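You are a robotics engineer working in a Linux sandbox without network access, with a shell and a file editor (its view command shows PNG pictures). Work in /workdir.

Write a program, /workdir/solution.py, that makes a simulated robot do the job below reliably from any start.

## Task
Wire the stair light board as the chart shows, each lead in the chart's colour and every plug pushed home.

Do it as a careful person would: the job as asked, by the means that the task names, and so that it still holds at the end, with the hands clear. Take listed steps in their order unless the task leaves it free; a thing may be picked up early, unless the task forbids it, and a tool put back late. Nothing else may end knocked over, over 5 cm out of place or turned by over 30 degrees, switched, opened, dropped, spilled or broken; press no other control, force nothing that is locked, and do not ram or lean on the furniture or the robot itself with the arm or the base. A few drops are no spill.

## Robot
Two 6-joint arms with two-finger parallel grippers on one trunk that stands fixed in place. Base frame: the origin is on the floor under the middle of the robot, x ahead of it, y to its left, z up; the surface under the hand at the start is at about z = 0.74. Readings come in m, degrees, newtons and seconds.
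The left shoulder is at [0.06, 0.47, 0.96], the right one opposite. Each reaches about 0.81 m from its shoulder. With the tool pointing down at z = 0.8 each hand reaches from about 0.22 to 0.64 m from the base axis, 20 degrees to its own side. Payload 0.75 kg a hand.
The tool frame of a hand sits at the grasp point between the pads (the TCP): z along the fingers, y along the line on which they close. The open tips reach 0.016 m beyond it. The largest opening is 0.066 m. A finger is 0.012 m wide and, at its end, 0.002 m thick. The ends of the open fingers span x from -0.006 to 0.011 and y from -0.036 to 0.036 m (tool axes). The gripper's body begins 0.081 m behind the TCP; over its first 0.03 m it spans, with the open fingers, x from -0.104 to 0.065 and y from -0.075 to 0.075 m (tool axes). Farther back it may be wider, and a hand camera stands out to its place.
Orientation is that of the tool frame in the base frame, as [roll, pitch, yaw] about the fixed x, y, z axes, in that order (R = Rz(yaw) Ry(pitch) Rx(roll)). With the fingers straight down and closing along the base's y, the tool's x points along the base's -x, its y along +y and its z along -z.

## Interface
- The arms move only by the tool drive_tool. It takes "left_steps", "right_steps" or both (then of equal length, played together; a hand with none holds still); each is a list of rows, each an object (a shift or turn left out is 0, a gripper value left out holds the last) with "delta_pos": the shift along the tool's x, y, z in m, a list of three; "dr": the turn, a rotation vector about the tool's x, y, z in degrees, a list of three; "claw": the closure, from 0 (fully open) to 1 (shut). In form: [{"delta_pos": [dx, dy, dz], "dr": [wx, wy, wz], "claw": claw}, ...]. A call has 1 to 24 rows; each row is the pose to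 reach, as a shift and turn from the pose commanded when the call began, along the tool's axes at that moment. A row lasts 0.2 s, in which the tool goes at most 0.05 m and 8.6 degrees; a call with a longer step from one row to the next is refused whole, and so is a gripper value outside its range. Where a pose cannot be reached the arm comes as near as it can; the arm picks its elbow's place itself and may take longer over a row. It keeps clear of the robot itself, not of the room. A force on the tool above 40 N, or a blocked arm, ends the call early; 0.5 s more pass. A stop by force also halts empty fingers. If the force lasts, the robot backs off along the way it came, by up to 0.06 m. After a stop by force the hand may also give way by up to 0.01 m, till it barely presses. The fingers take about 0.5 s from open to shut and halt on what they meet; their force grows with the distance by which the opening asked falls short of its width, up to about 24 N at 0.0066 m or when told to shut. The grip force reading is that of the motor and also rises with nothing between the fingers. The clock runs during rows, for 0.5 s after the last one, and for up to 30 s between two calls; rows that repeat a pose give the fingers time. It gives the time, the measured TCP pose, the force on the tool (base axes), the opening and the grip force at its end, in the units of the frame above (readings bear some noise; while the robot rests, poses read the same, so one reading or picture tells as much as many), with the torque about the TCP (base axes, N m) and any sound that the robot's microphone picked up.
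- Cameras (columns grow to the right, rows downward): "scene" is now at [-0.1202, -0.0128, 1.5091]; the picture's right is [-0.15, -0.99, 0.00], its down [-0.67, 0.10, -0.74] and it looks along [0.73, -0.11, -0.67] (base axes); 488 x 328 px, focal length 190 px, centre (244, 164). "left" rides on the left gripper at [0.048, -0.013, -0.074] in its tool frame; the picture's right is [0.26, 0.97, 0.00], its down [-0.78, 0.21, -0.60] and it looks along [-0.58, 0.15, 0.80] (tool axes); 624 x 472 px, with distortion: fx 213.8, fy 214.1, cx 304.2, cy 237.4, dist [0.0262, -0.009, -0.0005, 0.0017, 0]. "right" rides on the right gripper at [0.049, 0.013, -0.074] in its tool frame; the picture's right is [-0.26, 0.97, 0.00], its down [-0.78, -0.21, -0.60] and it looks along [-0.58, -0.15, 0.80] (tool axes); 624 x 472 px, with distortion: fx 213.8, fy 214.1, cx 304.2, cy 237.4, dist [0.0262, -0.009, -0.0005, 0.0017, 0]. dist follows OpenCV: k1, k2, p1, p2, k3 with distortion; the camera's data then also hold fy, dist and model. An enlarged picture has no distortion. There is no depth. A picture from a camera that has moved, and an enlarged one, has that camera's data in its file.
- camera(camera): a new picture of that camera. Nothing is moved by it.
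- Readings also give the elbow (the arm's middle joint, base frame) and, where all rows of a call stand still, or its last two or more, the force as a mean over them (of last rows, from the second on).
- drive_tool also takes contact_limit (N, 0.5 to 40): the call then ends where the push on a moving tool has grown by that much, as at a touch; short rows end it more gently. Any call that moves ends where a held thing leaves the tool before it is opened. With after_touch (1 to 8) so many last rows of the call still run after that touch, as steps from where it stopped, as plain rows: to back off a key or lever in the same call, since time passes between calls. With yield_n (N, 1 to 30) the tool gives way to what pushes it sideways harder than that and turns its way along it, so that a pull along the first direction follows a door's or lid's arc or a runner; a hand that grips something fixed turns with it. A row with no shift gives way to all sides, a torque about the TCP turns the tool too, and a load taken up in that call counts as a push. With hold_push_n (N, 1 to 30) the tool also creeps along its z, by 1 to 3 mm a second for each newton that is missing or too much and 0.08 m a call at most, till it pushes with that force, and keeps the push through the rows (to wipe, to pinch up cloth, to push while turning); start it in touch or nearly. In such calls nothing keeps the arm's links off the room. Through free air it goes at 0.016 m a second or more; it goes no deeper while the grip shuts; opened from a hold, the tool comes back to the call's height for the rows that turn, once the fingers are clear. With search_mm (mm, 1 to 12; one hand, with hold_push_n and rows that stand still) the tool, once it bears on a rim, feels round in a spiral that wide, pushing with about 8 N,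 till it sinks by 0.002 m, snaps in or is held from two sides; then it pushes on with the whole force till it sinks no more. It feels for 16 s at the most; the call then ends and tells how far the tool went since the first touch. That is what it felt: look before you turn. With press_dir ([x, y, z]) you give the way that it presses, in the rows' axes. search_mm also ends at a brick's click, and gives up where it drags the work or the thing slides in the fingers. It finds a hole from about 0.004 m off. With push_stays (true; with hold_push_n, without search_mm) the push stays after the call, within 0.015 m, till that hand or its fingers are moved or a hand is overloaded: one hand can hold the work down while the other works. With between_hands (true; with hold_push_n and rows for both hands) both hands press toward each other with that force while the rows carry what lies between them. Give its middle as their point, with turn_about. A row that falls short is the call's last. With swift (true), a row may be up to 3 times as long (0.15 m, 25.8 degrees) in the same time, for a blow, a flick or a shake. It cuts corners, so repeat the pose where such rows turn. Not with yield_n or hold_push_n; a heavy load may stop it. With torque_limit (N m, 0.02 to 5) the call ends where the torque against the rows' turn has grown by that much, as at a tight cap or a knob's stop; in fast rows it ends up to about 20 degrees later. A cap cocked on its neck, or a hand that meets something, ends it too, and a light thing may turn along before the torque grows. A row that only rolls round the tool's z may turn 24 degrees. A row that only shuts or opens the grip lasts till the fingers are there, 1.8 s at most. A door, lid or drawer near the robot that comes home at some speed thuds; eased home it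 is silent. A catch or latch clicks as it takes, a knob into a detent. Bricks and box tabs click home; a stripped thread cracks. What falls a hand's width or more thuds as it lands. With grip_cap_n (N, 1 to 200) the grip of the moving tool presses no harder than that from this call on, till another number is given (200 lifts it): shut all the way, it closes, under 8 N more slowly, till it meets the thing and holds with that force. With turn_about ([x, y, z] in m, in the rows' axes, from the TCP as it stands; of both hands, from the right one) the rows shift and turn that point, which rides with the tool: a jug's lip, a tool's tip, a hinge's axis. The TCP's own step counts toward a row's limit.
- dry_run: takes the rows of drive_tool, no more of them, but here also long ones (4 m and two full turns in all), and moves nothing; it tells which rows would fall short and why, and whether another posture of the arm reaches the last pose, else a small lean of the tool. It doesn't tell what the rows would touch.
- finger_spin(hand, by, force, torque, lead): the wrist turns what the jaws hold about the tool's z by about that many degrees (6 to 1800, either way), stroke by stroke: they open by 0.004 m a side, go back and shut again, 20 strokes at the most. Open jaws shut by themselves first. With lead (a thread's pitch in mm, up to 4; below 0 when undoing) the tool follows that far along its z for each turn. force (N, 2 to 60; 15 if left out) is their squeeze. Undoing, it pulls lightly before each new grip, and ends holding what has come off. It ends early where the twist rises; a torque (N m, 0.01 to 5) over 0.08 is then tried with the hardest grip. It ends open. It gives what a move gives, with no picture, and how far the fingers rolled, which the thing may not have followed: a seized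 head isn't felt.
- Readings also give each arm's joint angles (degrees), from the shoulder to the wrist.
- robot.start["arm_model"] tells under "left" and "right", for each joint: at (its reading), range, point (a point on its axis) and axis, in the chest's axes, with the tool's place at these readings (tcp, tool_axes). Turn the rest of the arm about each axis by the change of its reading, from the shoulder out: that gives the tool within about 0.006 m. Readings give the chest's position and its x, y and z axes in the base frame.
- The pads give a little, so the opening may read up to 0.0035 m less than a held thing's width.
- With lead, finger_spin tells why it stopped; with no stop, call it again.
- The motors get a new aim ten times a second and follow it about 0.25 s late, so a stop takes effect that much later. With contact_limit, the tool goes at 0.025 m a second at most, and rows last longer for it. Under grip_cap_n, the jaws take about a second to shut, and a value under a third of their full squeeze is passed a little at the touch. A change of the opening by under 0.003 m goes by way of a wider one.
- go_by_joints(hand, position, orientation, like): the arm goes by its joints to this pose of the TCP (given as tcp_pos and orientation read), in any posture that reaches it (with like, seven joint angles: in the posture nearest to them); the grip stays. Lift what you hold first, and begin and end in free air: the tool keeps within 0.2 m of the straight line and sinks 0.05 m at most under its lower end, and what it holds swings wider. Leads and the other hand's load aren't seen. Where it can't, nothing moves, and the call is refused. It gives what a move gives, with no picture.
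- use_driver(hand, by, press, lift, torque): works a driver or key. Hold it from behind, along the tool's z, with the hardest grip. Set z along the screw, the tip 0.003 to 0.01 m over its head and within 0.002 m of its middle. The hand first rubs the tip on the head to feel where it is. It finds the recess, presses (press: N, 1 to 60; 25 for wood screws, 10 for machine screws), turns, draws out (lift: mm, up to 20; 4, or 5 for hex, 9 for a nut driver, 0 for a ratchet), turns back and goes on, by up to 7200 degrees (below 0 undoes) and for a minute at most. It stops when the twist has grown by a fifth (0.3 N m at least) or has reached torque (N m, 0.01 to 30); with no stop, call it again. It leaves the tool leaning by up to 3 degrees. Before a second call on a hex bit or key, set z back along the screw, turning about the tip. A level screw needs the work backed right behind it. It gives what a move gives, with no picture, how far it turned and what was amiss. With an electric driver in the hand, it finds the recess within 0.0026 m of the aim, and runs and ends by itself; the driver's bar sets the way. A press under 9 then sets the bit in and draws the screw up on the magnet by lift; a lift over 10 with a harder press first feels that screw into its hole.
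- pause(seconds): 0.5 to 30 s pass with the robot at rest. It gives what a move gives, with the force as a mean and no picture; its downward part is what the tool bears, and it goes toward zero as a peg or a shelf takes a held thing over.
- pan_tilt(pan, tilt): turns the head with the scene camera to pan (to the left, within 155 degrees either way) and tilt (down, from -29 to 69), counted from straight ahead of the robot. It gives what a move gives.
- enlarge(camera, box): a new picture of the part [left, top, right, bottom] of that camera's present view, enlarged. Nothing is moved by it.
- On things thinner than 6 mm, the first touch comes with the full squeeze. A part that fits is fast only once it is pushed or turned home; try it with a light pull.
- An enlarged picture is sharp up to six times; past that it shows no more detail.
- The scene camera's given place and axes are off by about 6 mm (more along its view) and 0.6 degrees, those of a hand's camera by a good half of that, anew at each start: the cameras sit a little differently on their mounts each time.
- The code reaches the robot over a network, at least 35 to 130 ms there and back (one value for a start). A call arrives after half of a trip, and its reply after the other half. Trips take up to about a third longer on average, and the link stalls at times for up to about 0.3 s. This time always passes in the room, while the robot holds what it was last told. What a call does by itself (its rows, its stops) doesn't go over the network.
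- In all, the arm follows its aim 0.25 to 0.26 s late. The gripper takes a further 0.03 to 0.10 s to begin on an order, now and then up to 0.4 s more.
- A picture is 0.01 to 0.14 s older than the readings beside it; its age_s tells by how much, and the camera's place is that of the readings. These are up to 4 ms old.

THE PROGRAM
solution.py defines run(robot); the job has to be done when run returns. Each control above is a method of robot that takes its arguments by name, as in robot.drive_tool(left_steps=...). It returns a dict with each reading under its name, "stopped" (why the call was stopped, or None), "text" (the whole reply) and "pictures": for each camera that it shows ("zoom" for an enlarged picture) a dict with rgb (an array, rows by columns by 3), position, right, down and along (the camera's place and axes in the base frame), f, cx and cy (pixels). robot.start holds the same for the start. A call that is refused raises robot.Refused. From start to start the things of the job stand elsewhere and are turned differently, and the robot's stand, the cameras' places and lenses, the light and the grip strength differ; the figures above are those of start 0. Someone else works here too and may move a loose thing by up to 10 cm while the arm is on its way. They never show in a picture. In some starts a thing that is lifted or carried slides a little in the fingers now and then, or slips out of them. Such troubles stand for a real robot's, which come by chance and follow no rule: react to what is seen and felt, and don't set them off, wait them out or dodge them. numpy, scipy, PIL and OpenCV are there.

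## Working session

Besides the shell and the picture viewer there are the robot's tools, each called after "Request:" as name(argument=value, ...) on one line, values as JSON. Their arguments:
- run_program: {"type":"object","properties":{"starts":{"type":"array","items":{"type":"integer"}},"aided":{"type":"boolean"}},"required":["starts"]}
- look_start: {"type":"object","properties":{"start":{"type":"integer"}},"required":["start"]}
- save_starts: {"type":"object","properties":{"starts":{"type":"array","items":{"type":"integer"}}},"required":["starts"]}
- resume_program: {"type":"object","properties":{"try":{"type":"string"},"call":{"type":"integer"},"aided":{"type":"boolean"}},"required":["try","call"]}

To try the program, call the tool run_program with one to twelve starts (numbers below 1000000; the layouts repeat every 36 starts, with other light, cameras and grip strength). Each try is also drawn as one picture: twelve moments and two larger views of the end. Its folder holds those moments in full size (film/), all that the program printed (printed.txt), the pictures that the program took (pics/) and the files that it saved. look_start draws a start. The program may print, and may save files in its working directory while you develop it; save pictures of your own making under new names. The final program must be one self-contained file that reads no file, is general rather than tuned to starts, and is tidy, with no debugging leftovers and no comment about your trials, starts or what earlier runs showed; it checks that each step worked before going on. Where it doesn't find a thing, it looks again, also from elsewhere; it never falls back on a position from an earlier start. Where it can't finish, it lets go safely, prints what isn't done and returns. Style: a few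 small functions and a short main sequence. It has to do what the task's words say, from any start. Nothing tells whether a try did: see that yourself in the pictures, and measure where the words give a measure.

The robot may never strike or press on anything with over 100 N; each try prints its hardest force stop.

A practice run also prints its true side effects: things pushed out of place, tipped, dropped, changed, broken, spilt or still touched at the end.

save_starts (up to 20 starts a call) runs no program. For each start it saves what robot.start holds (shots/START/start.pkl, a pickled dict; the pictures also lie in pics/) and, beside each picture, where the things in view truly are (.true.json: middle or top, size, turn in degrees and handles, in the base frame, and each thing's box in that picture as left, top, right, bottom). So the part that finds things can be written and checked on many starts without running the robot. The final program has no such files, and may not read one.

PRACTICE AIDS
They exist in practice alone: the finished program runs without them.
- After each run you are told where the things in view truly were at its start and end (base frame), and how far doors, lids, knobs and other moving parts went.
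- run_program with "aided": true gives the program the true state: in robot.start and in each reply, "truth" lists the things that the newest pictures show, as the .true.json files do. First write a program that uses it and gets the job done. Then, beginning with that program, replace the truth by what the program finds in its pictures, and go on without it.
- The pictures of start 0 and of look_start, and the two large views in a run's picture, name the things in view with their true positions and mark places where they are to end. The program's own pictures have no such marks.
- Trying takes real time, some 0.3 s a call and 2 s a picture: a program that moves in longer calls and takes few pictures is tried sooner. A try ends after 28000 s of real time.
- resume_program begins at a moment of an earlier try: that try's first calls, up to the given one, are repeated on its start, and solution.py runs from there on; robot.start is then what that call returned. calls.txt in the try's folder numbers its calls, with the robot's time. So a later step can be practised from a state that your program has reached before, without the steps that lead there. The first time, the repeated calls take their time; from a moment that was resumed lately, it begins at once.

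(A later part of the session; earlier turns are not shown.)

```bash
cd /workdir; ls; wc -l src/*.py; cat src/g_main.py
```

```text
brief.sh
build.py
dev.py
e1.py
e2.py
ed1.py
ed2.py
ed3.py
ed4.py
ed5.py
ed6.py
ed7.py
ed8.py
ed9.py
heldset.py
lint.py
mont.py
odd.sh
old
pics
prep.sh
runs
seg.py
shots
show.py
solution.py
src
start0
sub.py
t1.py
t10.py
t11.py
t12.py
t13.py
t14.py
t15.py
t16.py
t17.py
t18.py
t19.py
t2.py
t20.py
t21.py
t22.py
t22b.py
t23.py
t24.py
t25.py
t26.py
t27.py
t28.py
t3.py
t30.py
t31.py
t32.py
t33.py
t34.py
t35.py
t36.py
t37.py
t38.py
t39.py
t4.py
t40.py
t41.py
t42.py
t43.py
t44.py
t45.py
t46.py
t47.py
t48.py
t49.py
t5.py
t50.py
t51.py
t52.py
t53.py
t54.py
t55.py
t56.py
t57.py
t58.py
t59.py
t6.py
t60.py
t61.py
t62.py
t63.py
t64.py
t65.py
t66.py
t67.py
t68.py
t7.py
t70.py
t71.py
t72.py
t73.py
t74.py
t75.py
t76.py
t77.py
t78.py
t79.py
t8.py
t9.py
tools_sheet.py
v
wall.py
  167 src/a_head.py
  302 src/b_vision.py
  255 src/c_arm.py
  271 src/d_scene.py
  241 src/e_plan.py
  432 src/f_work.py
  178 src/g_main.py
   17 src/x_drag.py
   40 src/x_flop.py
    1 src/x_lim.py
   11 src/x_loop.py
    7 src/x_side.py
   16 src/x_spin.py
    6 src/x_step.py
    7 src/x_swing.py
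   81 src/z_dev.py
 2032 total

# ---------------------------------------------------------------- the job

def fetch(rig, scene, wire, plan):
    """Move a plug that lies badly to a better place."""
    note('FETCH', told_plan(scene, plan))
    arm = rig.arms[plan.pick.hand]
    pick_up(arm, scene, wire.colour, plan)
    if not scene.anchor(wire):
        draw_clear(arm, scene, wire.colour)
    put_down(arm, scene, wire)
    let_go(arm)


def first_plug(rig, scene, wire):
    if not scene.lying(wire.colour):
        search(rig, scene, [np.array([0.48, scene.board[1, 3] + y, TABLE_Z]) for y in (0.35, 0, -0.35)])
    plugs = scene.lying(wire.colour)
    plan = best(plan_first(scene, wire, lead) for lead in leads_of(plugs))
    note('PLAN', told_plan(scene, plan))
    if plan.cost > HOPELESS:
        plan = plan_any(scene, plugs)
        if not plan.pick:
            raise Trouble(f'no {wire.colour} lead is within reach')
        return fetch(rig, scene, wire, plan)
    scene.strangers[wire] = [plug for plug in plugs if not side_by_side(plug, plan.plug)]
    arm = rig.arms[plan.pick.hand]
    pick_up(arm, scene, wire.colour, plan)
    draw_clear(arm, scene, wire.colour)
    lay_out(arm, scene, plan)
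    plug_in(arm, scene, wire.colour, plan)


def lay_again(rig, scene, wire, anchor):
    """Pull a lead's first plug again, to lay its other plug down better."""
    plan = plan_first(scene, wire, [scene.seated(anchor)])
    note('LAY AGAIN', told_plan(scene, plan))
    if not plan.pick:
        raise Trouble(f'the plug in {anchor} cannot be pulled')
    arm = rig.arms[plan.pick.hand]
    pick_up(arm, scene, wire.colour, plan)
    scene.home.remove(anchor)
    draw_out(arm, 50)
    scene.standing.remove(anchor)
    arm.freshly_held = False
    way_up = column(arm.hand, arm.joints())
    arm.travel(way_up)
    arm.swing(way_up[-1])  # An overload in the pull may have changed the command; this makes it exact again.
    lay_out(arm, scene, plan)
    plug_in(arm, scene, wire.colour, plan)


def free_end(scene, wire, anchor):
    """The loose plug of the lead that is plugged in here: it is near, it lies anew and it has no twin."""
    plugs = scene.lying(wire.colour)
    near = [plug for plug in plugs if norm(plug.middle - scene.socket(anchor)) < TETHER
            and all(norm(plug.middle - other.middle) > 0.008 for other in scene.strangers[wire])]
    return min(near, default=None, key=lambda plug: norm(plug.middle - scene.socket(anchor))
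               + 0.1 * sum(side_by_side(plug, other) for other in plugs))


def second_plug(rig, scene, wire, anchor):
    if not free_end(scene, wire, anchor):
        search(rig, scene, [scene.socket(anchor)])
    plug = free_end(scene, wire, anchor)
    note('LANDED', plug and (mm(plug.moved(inv(scene.board)).middle), mm(norm(plug.middle - scene.socket(anchor))), np.degrees(azimuth_of(plug.moved(inv(scene.board)).way)).round()))
    way_out = plan_any(scene, [plug] if plug else [])
    if way_out.cost > RISKY + 5 * scene.layings or len(scene.setbacks) > 3:
        scene.setbacks, scene.layings = [], scene.layings + 1
        return lay_again(rig, scene, wire, anchor)
    plan = plan_into(scene, plug, openings(scene, set(wire.ends) - {anchor}), scene.obstacles(plug), anchor)
    note('PLAN', told_plan(scene, plan))
    if plan.cost > HOPELESS or plan.pick.cost > max(RISKY, way_out.cost + 5):
        return fetch(rig, scene, wire, way_out)
    arm = rig.arms[plan.pick.hand]
    pick_up(arm, scene, wire.colour, plan, anchor)
    carry_low(arm, scene, plan.seat.q, over_socket(arm, scene, plan), anchor)
    plug_in(arm, scene, wire.colour, plan)


def press(rig, scene, wire, socket):
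    """Take hold of a plug that stands in its socket and push it home."""
    plan = plan_any(scene, [scene.seated(socket)])
    note('PRESS', told_plan(scene, plan))
    if not plan.pick:
        raise Trouble(f'the plug in {socket} cannot be reached')
    arm = rig.arms[plan.pick.hand]
    pick_up(arm, scene, wire.colour, plan)
    finish(arm, scene, wire.colour, socket, scene.socket(socket), 0.002)
    if socket not in scene.home:
        raise Trouble(f'the plug in {socket} did not go home')


def next_step(rig, scene, wire):
    half_in = [end for end in wire.ends if end in scene.standing and end not in scene.home]
    if half_in:
        press(rig, scene, wire, half_in[0])
    elif scene.anchor(wire):
        second_plug(rig, scene, wire, scene.anchor(wire))
    else:
        first_plug(rig, scene, wire)


def withdraw(arm, scene, wire):
    """Get the hand empty and out of the way, whatever has happened."""
    if arm.held and arm.reading('width') > 0.002:
        with suppress(Trouble):
            draw_out(arm)
            put_down(arm, scene, wire)
    for _ in range(3):
        with suppress(Trouble):
            if arm.held:
                let_go(arm)
    park(arm)


def lay_wire(rig, scene, wire):
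    """Work on one wire, looking the table over after each step, till both its plugs are home."""
    scene.setbacks, scene.layings = [], 0
    for _ in range(10):
        if scene.home.issuperset(wire.ends):
            return
        snap(rig, scene)
        try:
            next_step(rig, scene, wire)
        except (Trouble, ValueError, cv2.error) as trouble:
            print(f'{wire.colour} lead: {trouble}')
            note('TROUBLE', trouble if isinstance(trouble, Trouble) else traceback.format_exc())
            scene.setbacks.append(scene.trying)
        for arm in rig.arms.values():
            withdraw(arm, scene, wire)
        survey(rig, scene)


def clear_stand(rig, scene):
    """See to it that no loop of cable rests on the robot's stand; tells whether none does."""
    for _ in range(3):
        strand = toppled_strand(rig, scene)
        if strand is None:
            return True
        arm = rig.arms['left' if strand[1] > 0 else 'right']
        with suppress(Trouble):
            lay_back(arm, scene, strand)
        with suppress(Trouble):
            let_go(arm)
        park(arm)
        note('loop after', tell_loop(arm.other, strand))
        survey(rig, scene)
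    return False


def set_up(rig):
    """Move the arms out of view, calibrate on the board, read the chart and find the leads."""
    for arm in rig.arms.values():
        park(arm)
    board = calibrate(rig, find_board(rig))
    for arm in rig.arms.values():
        park(arm)
    scene = Scene(board, *read_chart(rig, board))
    survey(rig, scene)
    return scene


def run(robot):
    rig = Rig(robot)
    try:
        scene = set_up(rig)
    except Trouble as trouble:
        print(f'Nothing is wired: {trouble}.')
        return
    for _ in range(2):
        for wire in scene.wires:
            lay_wire(rig, scene, wire)
        clear = clear_stand(rig, scene)
    if not clear:
        print("Not done: a cable may still rest on the robot's stand.")
    missing = [socket for socket in SOCKETS if socket not in scene.home]
    print(f'Not done: no plug is home in {", ".join(missing)}.' if missing else 'All the leads are plugged home.')
```

```bash
cd /workdir; cat src/f_work.py
```

```text
# ---------------------------------------------------------------- picking up and carrying


def column(hand, q):
    """The joint angles that lift the hand straight up from these, over all that stands on the table."""
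    pose = forward(hand, q)
    x, y, z = apply(pose, PAD)
    return [joints_near(hand, q, pose[:3, :3], PAD, np.array([x, y, max(z, height)])) for height in (0.88, 0.98)]


def joints_for(hand, q, pose):
    return joints_near(hand, q, pose[:3, :3], PAD, apply(pose, PAD))


def backed_off(pose, distance):
    return shifted(pose, -distance * pose[:3, 2])


def go_to(arm, goal):
    """Bring the hand to these joint angles: up, across and down."""
    arm.travel([*column(arm.hand, arm.joints()), *column(arm.hand, goal)[::-1], goal], 0.045)


def park(arm):
    """Rise and go to the parking place by the joints, which also makes the command exact again after a stop."""
    for _ in range(3):
        with suppress(Trouble):
            if apply(arm.pose(), PAD)[2] < 0.95:
                arm.travel(column(arm.hand, arm.joints()), 0.045)
            if not np.allclose(arm.command + arm.offsets, PARKED):
                arm.swing(PARKED)


def search(rig, scene, centres):
    """Look for loose plugs from above these places, with the hands' cameras."""
    obstacles = scene.obstacles(Plug(np.zeros(3), UP))
    for arm, centre in itertools.product(rig.arms.values(), centres):
        toward = bearing(arm.hand, centre)
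        pose = hand_pose(np.r_[centre[:2], 1.02] - 0.06 * level(toward), toward, 0.3)
        q = joints_for(arm.hand, np.clip(inverse(arm.hand, pose), JOINT_LOW + 0.1, JOINT_HIGH - 0.1), pose)
        reached = forward(arm.hand, q)
        if norm(reached[:3, 3] - pose[:3, 3]) < 0.02 and crowding(arm.hand, reached, obstacles) < 1:
            go_to(arm, inverse(arm.hand, backed_off(reached, 0.01)))
            add_loose(arm.look(centre, 0.2), scene)
            park(arm)


def rest_height(way):
    """How high over its floor the middle of a plug is that lies flat or, held up by its cable, on its front."""
    return RADIUS * norm(way[:2]) + BODY / 2 * abs(way[2])


def see_standing(arm, scene, colour, place):
    """A plug in its socket, as the hand's camera shows it, and the gap between the two."""
    hole = np.r_[place[:2], scene.board[2, 3]]
    view = arm.look(hole + BODY / 2 * UP, 0.036)
    hole, rim = fit_socket(view, hole, 0.003)

    def prior(fit):
        return [*(fit.middle + BODY / 2 * fit.way - hole)[:2] / 0.0003, *fit.way[:2] / 0.03]

    fit, share = max((fit_plug(view, colour, Plug(hole + (BODY / 2 + gap) * UP, -UP), prior)
                      for gap in (0, 0.004, 0.008)), key=lambda result: result[1])
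    note('standing', mm(hole - place)[:2], round(rim, 2), round(share, 2), 'gap', mm((fit.middle - hole)[2] - BODY / 2), truth_gap(arm.rig, fit))
    if min(share, rim) < 0.45:
        raise Trouble(f'the {colour} plug was not made out in its socket')
    return fit, (fit.middle - hole)[2] - BODY / 2


def locate(arm, scene, colour, plug):
    """A plug on the table or in a socket, as the hand's camera shows it; None if it is not there."""
    if stands(plug):
        return see_standing(arm, scene, colour, plug.middle)[0]
    view = arm.look(plug.middle, 0.036)
    floor = plug.middle[2] - rest_height(plug.way)

    def prior(fit):
        return 2 * np.arcsinh([(fit.middle[2] - floor - rest_height(fit.way)) / 0.0015, max(0, fit.way[2]) / 0.03])

    fit, share = fit_plug(view, colour, plug, prior)
    if share < 0.93:
        seen = [other for other in loose_plugs(view, scene, colour) if norm(other.middle - plug.middle) < 0.025]
        ways = [(guess, unit(sign * level(azimuth_of(guess.way)) - dip * UP))
                for guess in (fit, *seen) for sign in (1, -1) for dip in (0, 0.3, 0.6)]
        guesses = [Plug(view.on_level(view.project(guess.middle), floor + rest_height(way)), way)
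                   for guess, way in ways]
        fit, share = max([(fit, share)] + [fit_plug(view, colour, guess, prior) for guess in guesses],
                         key=lambda result: result[1])
    note('locate', mm(fit.middle - plug.middle), fit.way.round(2), round(share, 2), truth_gap(arm.rig, fit))
    return fit if share > 0.55 else None


def hover(arm, scene, colour, plug, grasp):
    """Hover over a plug and locate it; a finger may hide it, so a second look is from farther back."""
    scene.trying = (arm.hand, grasp.q)
    pose = grasp_pose(scene, plug, grasp.across, grasp.angle)[0]
    for distance in (0.03, 0.055):
        go_to(arm, joints_for(arm.hand, grasp.q, backed_off(pose, distance)))
        found = locate(arm, scene, colour, plug)
        if found:
            return found
    return None


def bar_the_way(arm, scene, plug, grasp):
    """A plug that is elsewhere each time is rolling about: set the fingers down in its path, so that it stops."""
    note('BAR THE WAY')
    pose = grasp_pose(scene, plug, grasp.across, grasp.angle)[0]
    arm.settle(pose[:3, :3], PAD, apply(pose, PAD), 0.003, 0.002)
    arm.rig.call('pause', seconds=25)


def check_hold(arm):
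    if not 0.008 < arm.reading('width') < 0.0135:
        raise Trouble(f'the {arm.hand} hand does not hold the plug')


def close_on(arm, scene, plug, grasp):
    """Close in on a plug from a hover and grip it."""
    pose = grasp_pose(scene, plug, grasp.across, grasp.angle)[0]
    arm.settle(pose[:3, :3], PAD, apply(backed_off(pose, 0.014), PAD), 0.002, 0.004)
    arm.settle(pose[:3, :3], PAD, apply(pose, PAD), 0.0015, 0.0012)
    miss = apply(arm.pose(), PAD) - apply(pose, PAD)
    note('at grasp', mm([miss @ plug.way, miss @ pose[:3, 1], miss @ grasp.across]))
    if abs(miss @ plug.way) > 0.0045 or abs(miss @ pose[:3, 1]) > 0.003 or miss @ grasp.across < -0.003:
        raise Trouble('the fingers did not get round the plug')
    arm.grip(0)
    held = plug.moved(inv(arm.pose()))
    arm.held, arm.freshly_held = Plug(held.middle * [1, 0, 1], unit(held.way * [1, 0, 1])), True
    note('gripped', arm.reading('width'), told(arm.held))
    check_hold(arm)


def pick_up(arm, scene, colour, plan, anchor=None):
    """Look at the plan's plug from near by, choose the grasp anew and take the plug."""
    plug, pick = plan.plug, plan.pick
    arm.grip(GAP)
    for leave_to_change in (10, 10, 0.25):
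        found = hover(arm, scene, colour, plug, pick)
        if not found:
            if len(scene.setbacks) > 1:
                bar_the_way(arm, scene, plug, pick)
            raise Trouble(f'the {colour} plug is not where it was seen')
        plug, before = found, pick
        scene.loose = [(c, plug if c == colour and norm(p.middle - plug.middle) < 0.025 else p) for c, p in scene.loose]
        options = [grasp._replace(cost=grasp.cost + 0.5 * (norm(grasp.q - before.q) > 0.1))
                   for grasp in picks(scene, arm.hand, plug, scene.obstacles(plug), ANY_ANGLE)
                   if norm(grasp.q - before.q) < leave_to_change]
        pick = (pair_up(scene, plug, options, plan.socket, [plan.seat], anchor) if plan.seat
                else best(Plan(grasp.cost, plug, grasp) for grasp in options)).pick
        if not pick:
            raise Trouble(f'the fingers cannot get at the {colour} plug')
        if norm(pick.q - before.q) < 0.25:
            return close_on(arm, scene, plug, pick)


def carry(arm, goal, places, turned, pace):
    """Take the pads through some places, the hand having made these parts of its turn to the goal's axes."""
    here, path = arm.joints(), []
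    for place, part in zip(places, turned):
        q = here + part * (goal - here)
        path.append(joints_near(arm.hand, q, forward(arm.hand, q)[:3, :3], PAD, place))
    arm.travel(path, pace)


def draw_clear(arm, scene, colour):
    """A cable that lies against the board may be caught under its edge: draw it away before lifting it."""
    held = arm.held.moved(arm.pose())
    cable = np.array([plug.middle - back * plug.way for plug in scene.lying(colour) if side_by_side(plug, held)
                      for back in np.linspace(0.03, 0.12, 10)]).reshape(-1, 3)
    against = np.all(np.abs(apply(inv(scene.board), cable)[:, :2]) < BOARD_HALF + 0.012, axis=1)
    if held.middle[2] < BOARD_Z - 0.01 and against.any():
        away = np.sign(apply(inv(scene.board), held.middle)[0]) * scene.board[:3, 0]
        note('DRAW CLEAR')
        places = apply(arm.pose(), PAD) + 0.025 * UP + np.outer([0.015, 0.08, 0.16], away)
        carry(arm, arm.joints(), places, np.zeros(len(places)), 0.02)


def over_socket(arm, scene, plan):
    """Where the pads are when the pin is a little over the socket."""
    return scene.socket(plan.socket) + 0.022 * UP + forward(arm.hand, plan.seat.q)[:3, :3] @ (PAD - arm.held.tip)


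def lay_out(arm, scene, plan):
    """Lift the lead clear, let its hanging plug come to rest and touch down, and lay it out toward the socket."""
    start, end = apply(arm.pose(), PAD), over_socket(arm, scene, plan)
    spot = touch_down(scene, plan.socket, plan.seat, plan.trail)
    lifted, high = (np.r_[place[:2], 1.125] for place in (start, spot))
    carry(arm, plan.seat.q, [(start + lifted) / 2, lifted, (lifted + high) / 2, high], [0, 0, 0.5, 1], 0.035)
    arm.rig.call('pause', seconds=4.5)
    check_hold(arm)
    note('hang', hang(arm, scene, plan))
    parts = np.linspace(0, 1, 7)[:, None]
    carry(arm, plan.seat.q, spot + (end - spot) * parts ** [1, 1, 1.5], np.ones(len(parts)), 0.022)


def carry_low(arm, scene, goal, end, anchor):
    """Carry a plug to a place over the things on the board, as high as its cable allows."""
    places = np.linspace(apply(arm.pose(), PAD), end, 5)
    spans = norm((places - scene.socket(anchor))[:, :2], axis=1) if anchor else 0
    places[:, 2] = scene.board[2, 3] + np.clip(0.03 + np.sqrt(np.maximum(0.135 ** 2 - spans ** 2, 0)), 0.065, 0.11)
    carry(arm, goal, [*places, end], [0, 0.15, 0.4, 0.7, 1, 1], 0.025)


def let_go(arm):
    arm.relax()
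    arm.grip(GAP)
    arm.held = None
    arm.travel([joints_for(arm.hand, arm.joints(), backed_off(arm.pose(), 0.05))], 0.025)


def put_down(arm, scene, wire):
    """Lower the held plug onto a free place where it can be picked up well."""
    plan = plan_rest(scene, arm, wire)
    note('PUT DOWN', told_plan(scene, plan))
    if plan.pick:
        pose = grasp_pose(scene, plan.plug, plan.pick.across, plan.pick.angle)[0]
        lowest = min(apply(pose, arm.held.tip)[2] - 0.002, apply(pose, arm.held.middle)[2] - RADIUS)
        place = apply(pose, PAD) + max(0.001, scene.floor(plan.plug.middle) + 0.001 - lowest) * UP
        carry_low(arm, scene, plan.pick.q, place + 0.01 * UP, scene.anchor(wire))
        arm.settle(pose[:3, :3], PAD, place, 0.01, 0.002)


def lay_back(arm, scene, strand):
    """Grip a toppled loop of cable lightly at this place and swing it over its plugs to the back."""
    socket = min(map(scene.socket, SOCKETS), key=lambda socket: norm(socket - strand))
    hinge = np.array([socket[0], strand[1], socket[2] + 0.04])
    slant = np.arctan2(hinge[0] - strand[0], strand[2] - hinge[2])
    poses = []
    for swing, lean in zip(np.linspace(0, slant + 1.2, 6), np.radians(np.linspace(-10, 30, 6))):
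        pose = hand_pose(hinge + about(1, swing) @ (strand - hinge), np.pi, lean)
        poses.append(shifted(pose, -pose[:3, :3] @ (PAD * [1, 1, 0.2])))
    arm.grip(0.03)
    go_to(arm, inverse(arm.hand, poses[0]))
    arm.settle(poses[0][:3, :3], PAD, apply(poses[0], PAD), 0.003, 0.003)
    note('at loop', strand, tell_loop(arm, strand))
    arm.grip(0, force=4)
    note('gripped loop', arm.reading('width'), tell_loop(arm, strand))
    arm.travel([inverse(arm.hand, pose) for pose in poses[1:]], 0.015)
    note('carried loop', tell_loop(arm, strand))


# ---------------------------------------------------------------- plugging in

def pivot_of(held):
    """The point of a held plug's axis that lies between the pads."""
    return held.middle + ((PAD - held.middle) @ held.way) * held.way


def swivelled(held, way, slide=0.0):
    pivot = pivot_of(held)
    return Plug(pivot + ((held.middle - pivot) @ held.way + slide) * way, way)


def fit_held(sights, tool, guesses, play):
    """The best fit, from these guesses, of a plug that can slide and turn between the pads; and its shares."""
    def fit_from(guess):
        def prior(fit):
            held = fit.moved(inv(tool))
            return [held.middle[1] / 0.001, held.way[1] / 0.02, np.cross(guess.way, held.way)[1] / play,
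                    np.cross(guess.way, held.middle - guess.middle)[1] / (0.0006 * len(sights))]

        fit, shares = fit_outline(sights, guess.moved(tool), prior, 0.004)
        return fit.moved(inv(tool)), shares

    return max(map(fit_from, guesses), key=lambda result: sum(result[1]))


def see_from_side(arm, colour, view, hole, points, attempts):
    """The held plug as this view of its hand and one from the other hand, or else the head, show it; or None."""
    tool = arm.pose_in(view)
    for look in (arm.other.look, arm.rig.overview):
        side = look(points, 0.012)
        beside, rim = fit_socket(side, hole, 0.007)
        sights = [sight_of_held(each, colour, tool) for each in (view, side.at(shifted(side.pose, hole - beside)))]
        for starts in attempts if rim > 0.55 else ():
            held, shares = fit_held(sights, tool, starts, 0.1)
            note('side', look.__name__, told(held), np.round(shares, 2), round(rim, 2), mm(hole - beside))
            if min(shares) > 0.45 and sum(shares) > 1.25:
                note('sure')
                return held
    return None


def see_held(arm, colour, hole, *guesses):
    """Measure how the plug sits between the fingers; gives the socket's place as the same picture has it.

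    The hand's own camera hardly shows how far the plug has turned, so another looks on from the side.
    Where a cable hides the plug or the socket, it gives None.
    """
    check_hold(arm)
    plug = arm.held.moved(arm.pose())
    points = [plug.middle - 0.025 * plug.way, plug.tip, hole]
    view = arm.look(points, 0.012)
    seen, rim = fit_socket(view, hole)
    hole, tool = seen if rim > 0.3 else hole, arm.pose_in(view)
    likely = [swivelled(guess, guess.way, slide) for guess in (arm.held, *guesses) for slide in (0, 0.004, -0.004)]
    slipped = [swivelled(arm.held, about(1, angle) @ UP, slide)
               for slide in (0.004, -0.003, -0.01) for angle in np.radians(range(25, 131, 15))]
    sure = see_from_side(arm, colour, view, hole, points, (likely, slipped))
    sights = [sight_of_held(view, colour, tool)]
    held, (share,) = fit_held(sights, tool, [sure] if sure else likely, 0.012 if sure or arm.freshly_held else 0.04)
    if share < 0.6:
        other, (better,) = fit_held(sights, tool, slipped, 0.06)
        note('wide', told(held), round(share, 2), '->', told(other), round(better, 2))
        held, share = (other, better) if better > share + 0.2 else (held, share)
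    note('held', told(held), [round(float(share), 2)], truth_gap(arm.rig, held.moved(tool)))
    if share > 0.45:
        arm.held, arm.freshly_held = held, False
    return hole if share > 0.45 and rim > 0.3 else None


def line_up(arm, colour, hole, axes):
    """Look at the pin and the socket together; gives the socket's place as the camera has it."""
    arm.settle(axes, arm.held.tip, hole + 0.011 * UP, 0.005, 0.005)
    seen = see_held(arm, colour, hole)
    if seen is None:
        raise Trouble(f'the {colour} plug was not made out over its socket')
    note('socket', mm(seen - hole), 'tip', mm(apply(arm.pose(), arm.held.tip) - seen))
    pivot = pivot_of(arm.held)
    if (not 0.025 < norm(arm.held.tip - pivot) < 0.042 or norm(pivot - PAD) > 0.008
            or angle_between(axes @ arm.held.way, -UP) > 1):
        raise Trouble(f'the {colour} plug has slipped in the fingers')
    return seen


def depth_in(arm, hole):
    return hole[2] - apply(arm.pose(), arm.held.tip)[2]


def at_mouth(arm, hole):
    return norm((apply(arm.pose(), arm.held.tip) - hole)[:2]) < 0.004 or depth_in(arm, hole) > 0.0045


def set_in(arm, hole, axes):
    """Lower the pin onto the socket's rim and slide it on the way it slants, so that it drops into the mouth."""
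    ahead = unit((axes @ arm.held.way - 0.15 * axes[:, 2]) * [1, 1, 0])
    arm.settle(axes, arm.held.tip, hole - 0.0012 * ahead + 0.003 * UP, 0.0011, 0.003)
    note('over', mm(apply(arm.pose(), arm.held.tip) - hole), ahead.round(1))
    for along in (-0.0012, 0, 0.0015):
        if depth_in(arm, hole) < 0.0025:
            arm.steer(axes, arm.held.tip, hole + along * ahead - 0.003 * UP, touching=True)
            note('set in', mm(apply(arm.pose(), arm.held.tip) - hole), truth_gap(arm.rig, arm.held.moved(arm.pose())))


def stand_up(arm, hole, axes):
    """With the pin in the socket's mouth, let the plug pivot upright in a light grip."""
    pivot, pointing = pivot_of(arm.held), axes @ arm.held.way
    length, outward = norm(arm.held.tip - pivot), -unit(pointing * [1, 1, 0])
    slant = angle_between(pointing, -UP)
    arm.grip(0, force=7)
    for slant in np.linspace(slant, 0.04, 2 + int(slant / 0.13))[1:]:
        place = hole + (length - 0.0035) * (np.cos(slant) * UP + np.sin(slant) * outward)
        place[2] = min(place[2], apply(arm.pose(), pivot)[2] + 0.001)
        arm.steer(axes, pivot, place, touching=True)
    if (apply(arm.pose(), pivot) - place) @ outward > 0.002:
        arm.steer(axes, pivot, place, touching=True)
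    arm.grip(0)
    note('vaulted', mm((apply(arm.pose(), pivot) - hole) @ outward))


def push_home(arm, hole):
    """Push the held plug straight down, harder and harder, till it snaps in."""
    pivot, axes = pivot_of(arm.held), arm.pose()[:3, :3]
    axes = turn(0.6 * np.cross(axes @ arm.held.way, -UP)) @ axes
    for force in (1, 4, 8, 11, 14, 17, 20, 23):
        place = apply(arm.pose(), pivot)
        aside = (hole - place) * [1, 1, 0]
        place += aside * max(0, 1 - 0.0005 / max(norm(aside), 1e-6))
        arm.bear(axes, pivot, place - 0.0035 * UP, force)
        note('push', force, mm(apply(arm.pose(), pivot) - hole), mm(depth_in(arm, hole)), arm.reading('force'), truth_gap(arm.rig, arm.held.moved(arm.pose())))
        if arm.rig.snapped:
            arm.bear(axes, pivot, apply(arm.pose(), pivot) - 0.001 * UP, max(force, 12) + 3)
        grounded = apply(arm.pose(), FINGERS)[:, 2].min() < hole[2] + 0.0005
        if arm.rig.snapped or grounded or (force > 1 and depth_in(arm, hole) < 0.003):
            return


def draw_out(arm, most=14):
    """Draw the held plug straight up out of the socket, pulling harder and harder, up to this force."""
    pose = arm.pose()
    for force in range(2, most + 1, 3):
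        with suppress(Trouble):
            arm.bear(pose[:3, :3], PAD, np.r_[apply(pose, PAD)[:2], apply(arm.pose(), PAD)[2] + 0.003], -force)
        note('pull', force, mm(arm.pose()[:3, 3] - pose[:3, 3]), arm.reading('force'))
        if arm.pose()[2, 3] > pose[2, 3] + 0.012:
            return
    raise Trouble('the plug does not come out')


def finish(arm, scene, colour, socket, hole, tolerance):
    """Push a plug whose pin is in the socket home, let go and look at it; tells whether it was left there."""
    scene.standing.add(socket)
    arm.rig.snapped = False
    with suppress(Trouble):
        push_home(arm, hole)
    snapped = arm.rig.snapped
    if not snapped or depth_in(arm, hole) < PIN - 0.003:
        see_held(arm, colour, hole)
    note('pushed', snapped, mm(depth_in(arm, hole)))
    if depth_in(arm, hole) < 0.007:
        scene.standing.remove(socket)
        return False
    gap = 0 if snapped and depth_in(arm, hole) > PIN - 0.003 else PIN - depth_in(arm, hole)
    let_go(arm)
    with suppress(Trouble):
        gap = see_standing(arm, scene, colour, hole)[1]
    if gap < tolerance:
        scene.home.add(socket)
    return True


def plug_in(arm, scene, colour, plan):
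    hole, axes = scene.socket(plan.socket), forward(arm.hand, plan.seat.q)[:3, :3]
    scene.trying, sunk = (arm.hand, plan.seat.q), 0
    for _ in range(4):
        hole = line_up(arm, colour, hole, axes)
        set_in(arm, hole - sunk * (plan.seat.across + UP), axes)
        if at_mouth(arm, hole) and angle_between(axes @ arm.held.way, -UP) > 0.08:
            stand_up(arm, hole, axes)
            way = unit((apply(inv(arm.pose()), hole - 0.004 * UP) - pivot_of(arm.held)) * [1, 0, 1])
            slanting, arm.held = arm.held, swivelled(arm.held, way, -0.004)
            see_held(arm, colour, hole, slanting)
        note('stood', mm(arm.held.moved(arm.pose()).tip - hole), np.degrees(angle_between(arm.held.moved(arm.pose()).way, -UP)).round())
        upright = angle_between(arm.pose()[:3, :3] @ arm.held.way, -UP) < 0.25
        if upright and at_mouth(arm, hole) and finish(arm, scene, colour, plan.socket, hole, 0.001):
            return
        # A pin that is stopped by the rim but seems to be below it is that much nearer to the camera than it looks.
        sunk = np.clip(depth_in(arm, hole), 0, 0.0025)
        draw_out(arm)
    raise Trouble(f'the {colour} plug did not go into {plan.socket}')
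```

```bash
cd /workdir; cat src/d_scene.py; cat src/a_head.py
```

```text
# ---------------------------------------------------------------- the chart

EASY_REACH = 0.36
CHART_CORNERS = np.array([[-0.203, -0.137, 0], [0.203, -0.137, 0], [0.203, 0.157, 0], [-0.203, 0.157, 0]])


class Wire(NamedTuple):
    colour: str
    ends: tuple


def trace_wires(view, chart):
    """The coloured lines of the chart, each with the sockets that it joins."""
    step = 0.0007
    flat, places = view.flatten(chart, BOARD_HALF, step)
    columns, rows = np.round((SOCKET_POINTS - places[0, 0])[:, :2] / step).astype(int).T
    wires = []
    for colour in COLOURS:
        drawn = cv2.morphologyEx(vivid(flat) * tends_to(flat, colour), cv2.MORPH_CLOSE, disc(0.006 / step))
        lines = cv2.connectedComponents(drawn)[1][rows, columns]
        wires += [Wire(colour, tuple(name for name, line in zip(SOCKETS, lines) if line == label))
                  for label in set(lines) - {0}]
    return wires


def urgency(board, wire):
    """Wires at the board's sides can wait; of the others, those that are hard to reach go in first."""
    middle = np.mean([SOCKETS[end] for end in wire.ends], axis=0)
    return abs(middle[0]) < 0.1, abs(apply(board, middle)[0] - EASY_REACH)


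def read_chart(rig, board):
    """The wires to be laid, in their order, and the corners of the chart's sheet."""
    for behind, margin in itertools.product((0.3, 0.36, 0.24), (0.26, 0.36)):
        middle = np.array([board[0, 3] + behind, board[1, 3], 0.88])
        view = rig.overview(middle, margin)
        for yaw in np.radians([-90, -80, -100, -70, -110]):
            sight = sight_sockets(view, frame(middle, about(2, yaw) @ about(0, 1.12)), coloured_dots, 0.22)
            wires = trace_wires(view, sight[0]) if sight else []
            if len(wires) == len(SOCKETS) // 2 and all(len(wire.ends) == 2 for wire in wires):
                eye = view.pose[:3, 3]
                rays = apply(sight[0], CHART_CORNERS) - eye
                wires.sort(key=lambda wire: urgency(board, wire), reverse=True)
                return wires, eye + rays * (TABLE_Z - eye[2]) / rays[:2, 2].mean()
    raise Trouble('the chart could not be read')


# ---------------------------------------------------------------- the table

# What stands on the board: middle, half size and height, with room to spare over the rockers.
SWITCHES = [((x, 0.071), (0.026, 0.023), 0.006) for x in (-0.13, 0.13)]
ROCKERS = [((x, 0.071), (0.009, 0.015), 0.018) for x in (-0.13, 0.13)]
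FUSE, LAMP = ((-0.142, -0.09), (0.023, 0.011), 0.012), ((0.146, -0.088), (0.019, 0.019), 0.018)
STAND_EDGE, STAND_Z = 0.19, 0.835
CELL, MAP_CORNER, MAP_CELLS = 0.002, np.array([-0.1, -0.9]), np.array([600, 900])


def box_corners(middle, half, height):
    return np.array(list(itertools.product(*[(m - h, m + h) for m, h in zip(middle, half)], (0, height))))


def cells(points):
    return np.clip(np.round((points[..., :2] - MAP_CORNER) / CELL).astype(np.int32), 0, MAP_CELLS - 1)


def height_map(solids):
    """The heights over the table of solids, each given by its points, a margin and its top."""
    heights = np.full(MAP_CELLS, TABLE_Z, np.float32)
    for points, margin, top in sorted(solids, key=lambda solid: solid[2]):
        hull = cv2.convexHull(np.ascontiguousarray(cells(np.array(points))[:, ::-1]))
        cv2.fillConvexPoly(heights, hull, float(top))
        cv2.polylines(heights, [hull], True, float(top), max(1, round(2 * margin / CELL)))
    return heights


def height_at(heights, points):
    return heights[tuple(np.moveaxis(cells(points), -1, 0))]


def cable_map(points):
    """The heights of cables, given by points on them, with their loops filled in."""
    heights = np.full(MAP_CELLS, TABLE_Z, np.float32)
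    np.maximum.at(heights, tuple(cells(points).T), points[:, 2])
    return cv2.morphologyEx(cv2.dilate(heights, disc(0.01 / CELL)), cv2.MORPH_CLOSE, disc(0.04 / CELL))


class Obstacles(NamedTuple):
    """Height maps: of what the hand must not touch, of what it had better keep away from, and of the cables."""
    hard: np.ndarray
    soft: np.ndarray
    cables: np.ndarray


class Scene:
    """What is known of the table: the board, the chart, the plugs in their sockets and the loose ones."""

    def __init__(self, board, wires, chart):
        self.board, self.face, self.wires, self.chart = board, None, wires, chart
        self.standing, self.home, self.loose = set(), set(), []
        self.cables = cable_map(np.zeros((0, 3)))
        self.strangers, self.trying, self.setbacks, self.layings = {}, (None, None), [], 0

    def without(self, plugs):
        """The scene as it will be when these loose plugs are gone."""
        scene = copy.copy(self)
        scene.loose = [(colour, plug) for colour, plug in self.loose if not any(plug is gone for gone in plugs)]
        return scene

    def socket(self, name):
        return apply(self.board, SOCKETS[name])

    def seated(self, name):
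        return Plug(self.socket(name) + BODY / 2 * UP, -UP)

    def anchor(self, wire):
        """The end of a wire that is already plugged in, if there is one."""
        return next((end for end in wire.ends if end in self.home), None)

    def lying(self, colour):
        return [plug for its_colour, plug in self.loose if its_colour == colour]

    def floor(self, point):
        """The height of what a plug would lie on at this point."""
        local = apply(inv(self.board), point)[:2]
        return max((self.board[2, 3] + height for middle, half, height in (((0, 0), BOARD_HALF, 0), *SWITCHES)
                    if np.all(np.abs(local - middle) < half)), default=TABLE_Z)

    def near_edge(self):
        """How near to the robot a plug may be laid: clear of the stand, and hardly before the board's front."""
        return max(STAND_EDGE + 0.07, self.board[0, 3] - BOARD_HALF[1] - 0.04)

    def obstacles(self, taken, also=()):
        """What is in the way of a hand that takes this plug; the sockets named besides count as filled."""
        face = self.board[2, 3]
        hard = [(apply(self.board, box_corners((0, 0), BOARD_HALF, 0)), 0.001, face),
                (box_corners((STAND_EDGE - 0.2, 0), (0.2, 1), 0), 0.005, STAND_Z + 0.012 * stands(taken))]
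        spare = 0.003 * (taken.middle[2] < face + 0.009)
        hard += [(apply(self.board, box_corners(*part)), 0.001, face + part[2] + spare)
                 for part in (*SWITCHES, *ROCKERS, FUSE, LAMP)]
        hard += [(edge, 0.025, edge[0][2] + 0.06) for edge in np.linspace(self.chart[:2], self.chart[:1:-1], 8)]
        filled = {name for name in (*self.standing, *also) if norm(self.seated(name).middle - taken.middle) > 0.011}
        hard += [([self.socket(name)] * 2, RADIUS + 0.002, face + 0.045) for name in filled]
        soft = [(points, margin + 0.01, top + 0.008 * (top > face)) for points, margin, top in hard]
        soft += [([self.socket(name)] * 2, 0.018, face + 0.085) for name in filled]
        for wire in self.wires:
            ends = [self.socket(end) for end in wire.ends if end in filled]
            if len(ends) == 1 and not stands(taken):
                soft += [([ends[0], ends[0] + part * (taken.middle - ends[0])], 0.008, face + height)
                         for part, height in ((0.35, 0.085), (0.5, 0.06), (0.65, 0.035))]
        others = [plug for _, plug in self.loose if norm(plug.middle - taken.middle) > 0.011]
        lying = [([plug.middle - 0.018 * plug.way, plug.middle + 0.012 * plug.way], RADIUS, plug.middle[2] + RADIUS)
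                 for plug in others]
        return Obstacles(height_map(hard + lying), height_map(soft + lying), self.cables)

    def lookalikes(self):
        """Coloured things that are no loose plugs, each by the points round it."""
        return ([self.chart] + [apply(self.board, box_corners(*part)) for part in (FUSE, LAMP)]
                + [self.socket(name) + box_corners((0, 0), (0.007, 0.007), 0.034) for name in self.standing])


def loose_plugs(view, scene, colour):
    """The plugs of a colour that lie in this picture: the thick parts of what has that colour."""
    mask = colour_mask(cv2.resize(view.rgb, None, fx=2, fy=2, interpolation=cv2.INTER_LINEAR), colour)
    for points in scene.lookalikes():
        if apply(inv(view.pose), points)[:, 2].min() > 0.02:
            cv2.fillConvexPoly(mask, cv2.convexHull(np.round(2 * view.project(points)).astype(np.int32)), 0)
    mask = cv2.morphologyEx(mask, cv2.MORPH_CLOSE, disc(3))
    pixels = np.argwhere(mask)[:, ::-1]
    sizes = apply(inv(view.pose), view.on_level(pixels / 2 - 0.25, (TABLE_Z + BOARD_Z) / 2))[:, 2] / view.f / 2
    thick = np.zeros_like(mask)
    thick[mask > 0] = cv2.distanceTransform(mask, cv2.DIST_L2, 5)[mask > 0] * sizes > 0.0042
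    count, labels = cv2.connectedComponents(thick)
    plugs = []
    for label in range(1, count):
        pixels = np.argwhere(labels == label)[:, ::-1] / 2 - 0.25
        floor = scene.floor(view.on_level(pixels.mean(axis=0), scene.board[2, 3] + RADIUS))
        points = view.on_level(pixels, floor + RADIUS)
        middle = points.mean(axis=0)
        way = np.linalg.eigh((points - middle).T @ (points - middle))[1][:, 2]
        ends = view.project(middle + np.array([-1, 1])[:, None, None] * np.linspace(0.019, 0.03, 12)[:, None] * way)
        if 0.012 < np.ptp(points @ way) < 0.04 and view.shows(ends).all():
            behind, before = view.sample(2 * ends + 0.5, mask).mean(axis=1)
            plugs.append(Plug(middle, way if behind >= before else -way))
    return plugs


def add_loose(view, scene):
    for colour in COLOURS:
        scene.loose += [(colour, plug) for plug in loose_plugs(view, scene, colour)
                        if all(norm(known.middle - plug.middle) > 0.011 for known in scene.lying(colour))]


def face_picture(view, board, margin=0.0, step=0.001):
    """The board's face, or what lies at its place, as if seen from straight above."""
    return cv2.GaussianBlur(view.flatten(board, BOARD_HALF + margin, step)[0].max(axis=2), (0, 0), 0.0015 / step)


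def follow_board(view, scene):
    """The board's pose, from where the picture shows its face."""
    board = scene.board
    for margin, yaws in ((0.12, range(-24, 25, 3)), (0.008, np.arange(-2, 2.1, 0.25))):
        matches = []
        for yaw in np.radians(yaws):
            turned = board @ nudge([0, 0, 0, 0, 0, yaw])
            scores = cv2.matchTemplate(face_picture(view, turned, margin), scene.face, cv2.TM_CCOEFF_NORMED)
            _, score, _, (column, row) = cv2.minMaxLoc(scores)
            matches.append((score, turned @ nudge([column / 1000 - margin, row / 1000 - margin, 0, 0, 0, 0])))
        score, board = max(matches, key=lambda match: match[0])
    moved = norm(apply(board, SOCKET_POINTS) - apply(scene.board, SOCKET_POINTS), axis=1).max()
    note('board', round(score, 2), mm(moved), 'MOVED' * bool(score > 0.4 and moved > 0.003))
    return board if score > 0.4 and moved > 0.003 else scene.board


def look_round(rig, scene):
    """The room over the board as the head and the two parked hands see it."""
    corners = apply(scene.board, box_corners((0, 0), (0.25, 0.19), 0.14))
    return [rig.overview(corners, 0), *(arm.look(corners, 0) for arm in rig.arms.values())]


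def find_cables(views, board):
    """Map the cables that arch over the board: they rise from it where all the views have the same colour."""
    points = apply(board, np.stack(np.mgrid[-0.25:0.25:0.003, -0.19:0.19:0.003, 0.024:0.14:0.003], -1))
    found = []
    for colour in COLOURS:
        parts = ndimage.label(cable_voxels(views, colour, points, 0.004), np.ones((3, 3, 3)))[0]
        found.append(points[np.isin(parts, np.setdiff1d(parts[..., 0], 0))])
    return cable_map(np.concatenate(found))


def toppled_strand(rig, scene):
    """A place before the stand on a loop of cable that has toppled against it; or None."""
    views = look_round(rig, scene)
    points = np.stack(np.mgrid[-0.01:0.027:0.002, -0.2:0.2:0.002, 0.02:0.1:0.002], -1)
    points += [STAND_EDGE, *scene.board[1:3, 3]]
    for colour in COLOURS:
        at_stand = cable_voxels(views[1:], colour, points[:8], 0.002)
        strands = points[-2:][cable_voxels(views, colour, points[-2:], 0.0025)]
        note('loop', colour, at_stand.sum(), len(strands), len(strands) and (strands.min(0), strands.max(0)))
        if at_stand.sum() > 30 and len(strands):
            return strands[strands[:, 2].argmax()]
    return None


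def check_sockets(views, scene):
    """Note the sockets in which most of the views show a plug, and those over which they show the bare board."""
    for colour, ends in scene.wires:
        for end in ends:
            body = scene.socket(end) + np.outer(np.linspace(0.008, 0.028, 12), UP)
            seen = np.concatenate([view.sample(view.project(body)[None]) for view in views])
            if np.median(colour_mask(seen, colour).mean(axis=1)) > 0.8:
                scene.standing.add(end)
            elif np.median(((seen.max(axis=2) > 90) > vivid(seen)).mean(axis=1)) > 0.5:
                scene.standing.discard(end)
    scene.home &= scene.standing


def survey(rig, scene):
    """Look the table over: has the board moved, do the plugs still stand, and where do loose ones lie?"""
    views = [rig.overview(box_corners((0.5, y), (0.27, 0.27), 0) + TABLE_Z * UP, 0.01)
             for y in scene.board[1, 3] + np.array([0, 0.44, -0.44])]
    if scene.face is None:
        scene.face = face_picture(views[0], scene.board)
    scene.board = follow_board(views[0], scene)
    around = look_round(rig, scene)
    check_sockets(around, scene)
    if all(len(scene.standing.intersection(wire.ends)) != 1 for wire in scene.wires):
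        scene.cables = find_cables(around, scene.board)
    scene.loose = []
    for view in views:
        add_loose(view, scene)
"""Wire the stair light board as its chart shows.

The hands and cameras are first calibrated on the board's sockets. Then each plug is picked up,
tipped in the fingers until it can stand upright under a slanting hand, lined up with its socket
by the hand's camera and pushed home.
"""
import copy
import itertools
import time
from contextlib import suppress
from typing import Callable, NamedTuple

import cv2
import numpy as np
from scipy import ndimage
from scipy.optimize import least_squares
from scipy.spatial.transform import Rotation

UP = np.array([0.0, 0.0, 1.0])
HANDS, COLOURS = ('left', 'right'), ('red', 'yellow', 'blue')
TABLE_Z, BOARD_Z = 0.74, 0.776

# The board in its own frame: x to its right, y to its back, z up from the middle of its face.
BOARD_HALF = np.array([0.18, 0.12])
DISC_RADIUS = 0.0086
SOCKETS = {name: np.array([u, v, 0]) / 1000 for name, (u, v) in {
    'downstairs 1': (-58, 92), 'upstairs 1': (58, 92),
    'downstairs 2': (-58, 44), 'upstairs 2': (58, 44),
    'downstairs COM': (-130, 22), 'upstairs COM': (130, 22),
    'fuse OUT': (-150, -45), 'lamp L': (150, -45),
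    'fuse IN': (-95, -88), 'lamp N': (95, -88),
    'supply L': (-22, -88), 'supply N': (22, -88)}.items()}
SOCKET_POINTS = np.array(list(SOCKETS.values()))

# A plug: a round body with the pin at its front and the cable at its back.
RADIUS, BODY, PIN = 0.006, 0.030, 0.014
BODY_PROFILE = ((0.015, 0.0049), (0.014, 0.006), (-0.0141, 0.006), (-0.015, 0.0051))


class Trouble(Exception):
    """A step did not work."""


# ---------------------------------------------------------------- geometry

def unit(v):
    return v / np.linalg.norm(v, axis=-1, keepdims=True)


def turn(vector):
    return Rotation.from_rotvec(vector).as_matrix()


def turn_of(matrix):
    return Rotation.from_matrix(matrix).as_rotvec()


def about(axis, angle):
    c, s = np.cos(angle), np.sin(angle)
    i, j = (axis + 1) % 3, (axis + 2) % 3
    matrix = np.eye(3)
    matrix[i, i], matrix[i, j], matrix[j, i], matrix[j, j] = c, -s, s, c
    return matrix


def frame(position, axes):
    pose = np.eye(4)
    pose[:3, :3], pose[:3, 3] = axes, position
    return pose


def nudge(six):
    return frame(six[:3], turn(six[3:]))


def apply(pose, points):
    return points @ pose[:3, :3].T + pose[:3, 3]


def shifted(pose, shift):
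    return frame(pose[:3, 3] + shift, pose[:3, :3])


def level(azimuth):
    return np.array([np.cos(azimuth), np.sin(azimuth), 0.0])


def azimuth_of(vector):
    return np.arctan2(vector[1], vector[0])


def wrapped(angle):
    return (angle + np.pi) % (2 * np.pi) - np.pi


def angle_between(a, b):
    return np.arccos(np.clip(unit(a) @ unit(b), -1, 1))


def square_to(direction):
    """Two unit vectors at right angles to the direction and to each other."""
    first = unit(np.cross(direction, np.eye(3)[np.argmin(np.abs(direction))]))
    return np.array([first, np.cross(direction, first)])


inv = np.linalg.inv
norm = np.linalg.norm


# ---------------------------------------------------------------- kinematics

SHOULDER = np.array([0.06, -0.47, 0.96])
UPPER_ARM, UPPER_BEND, FOREARM, HAND_LENGTH = 0.30594, np.radians(11.31), 0.3, 0.1998
JOINT_LOW = np.radians([-170, -100, 20, -170, -100, -174])
JOINT_HIGH = np.radians([170, 68, 170, 170, 122, 174])
TOOL_AXES = about(1, np.pi / 2)
MIRROR = {'right': np.diag([1.0, 1, 1, 1]), 'left': np.diag([1.0, -1, 1, 1])}


def forward(hand, q):
    """The tool's pose at these joint angles."""
    fore = about(2, q[0]) @ about(1, q[1] + q[2] - np.pi / 2)
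    elbow = SHOULDER + UPPER_ARM * about(2, q[0]) @ about(1, q[1] + UPPER_BEND)[:, 2]
    axes = fore @ about(0, q[3]) @ about(1, q[4]) @ about(0, q[5]) @ TOOL_AXES
    pose = frame(elbow + FOREARM * fore[:, 0] + HAND_LENGTH * axes[:, 2], axes)
    return MIRROR[hand] @ pose @ MIRROR[hand]


def inverse(hand, pose):
    """The joint angles for this pose, the elbow up; beyond reach, those of the straight arm."""
    pose = MIRROR[hand] @ pose @ MIRROR[hand]
    wrist = pose[:3, 3] - HAND_LENGTH * pose[:3, 2] - SHOULDER
    span = np.clip(norm(wrist), 0.05, UPPER_ARM + FOREARM - 1e-6)
    pan, dip = np.arctan2(wrist[1], wrist[0]), np.arctan2(norm(wrist[:2]), wrist[2])
    upper = dip - np.arccos((span ** 2 + UPPER_ARM ** 2 - FOREARM ** 2) / (2 * span * UPPER_ARM))
    fore = dip + np.arccos((span ** 2 + FOREARM ** 2 - UPPER_ARM ** 2) / (2 * span * FOREARM))
    w = (about(2, pan) @ about(1, fore - np.pi / 2)).T @ pose[:3, :3] @ TOOL_AXES.T
    roll = np.arctan2(np.copysign(1, -w[2, 0]) * w[1, 0], abs(w[2, 0]))
    w = about(0, -roll) @ w
    return np.array([pan, upper - UPPER_BEND, fore - upper + UPPER_BEND,
                     roll, np.arctan2(-w[2, 0], w[0, 0]), np.arctan2(-w[1, 2], w[1, 1])])


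def leeway(q):
    """How far, in degrees, the joints are from their limits and from the straight elbow."""
    return np.degrees(min((q - JOINT_LOW).min(), (JOINT_HIGH - q).min()))


def gap_to(pose, axes, point, place, weight):
    """The shift and the turn that are missing for a point of the tool to be at a place, with these axes."""
    return np.r_[place - apply(pose, point), weight * turn_of(axes @ pose[:3, :3].T)]


def joint_step(hand, q, now, axes, point, place):
    """The small change of the joints that brings a point of the tool to a place and the tool to these axes."""
    here = forward(hand, q)
    nearby = [forward(hand, q + 1e-5 * change) for change in np.eye(6)]
    slopes = np.array([gap_to(here, pose[:3, :3], point, apply(pose, point), 0.08) for pose in nearby]) / 1e-5
    return np.linalg.solve(slopes @ slopes.T + 4e-5 * np.eye(6), slopes @ gap_to(now, axes, point, place, 0.08))


def joints_near(hand, seed, axes, point, place):
    """Joint angles near to the seed that put a point of the tool at a place, with about these axes."""
    def misfit(q):
        return np.r_[gap_to(forward(hand, q), axes, point, place, 0.03), 0.015 * (q[3] - seed[3])]

    return least_squares(misfit, np.clip(seed, JOINT_LOW + 0.01, JOINT_HIGH - 0.01), bounds=(JOINT_LOW, JOINT_HIGH)).x
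```

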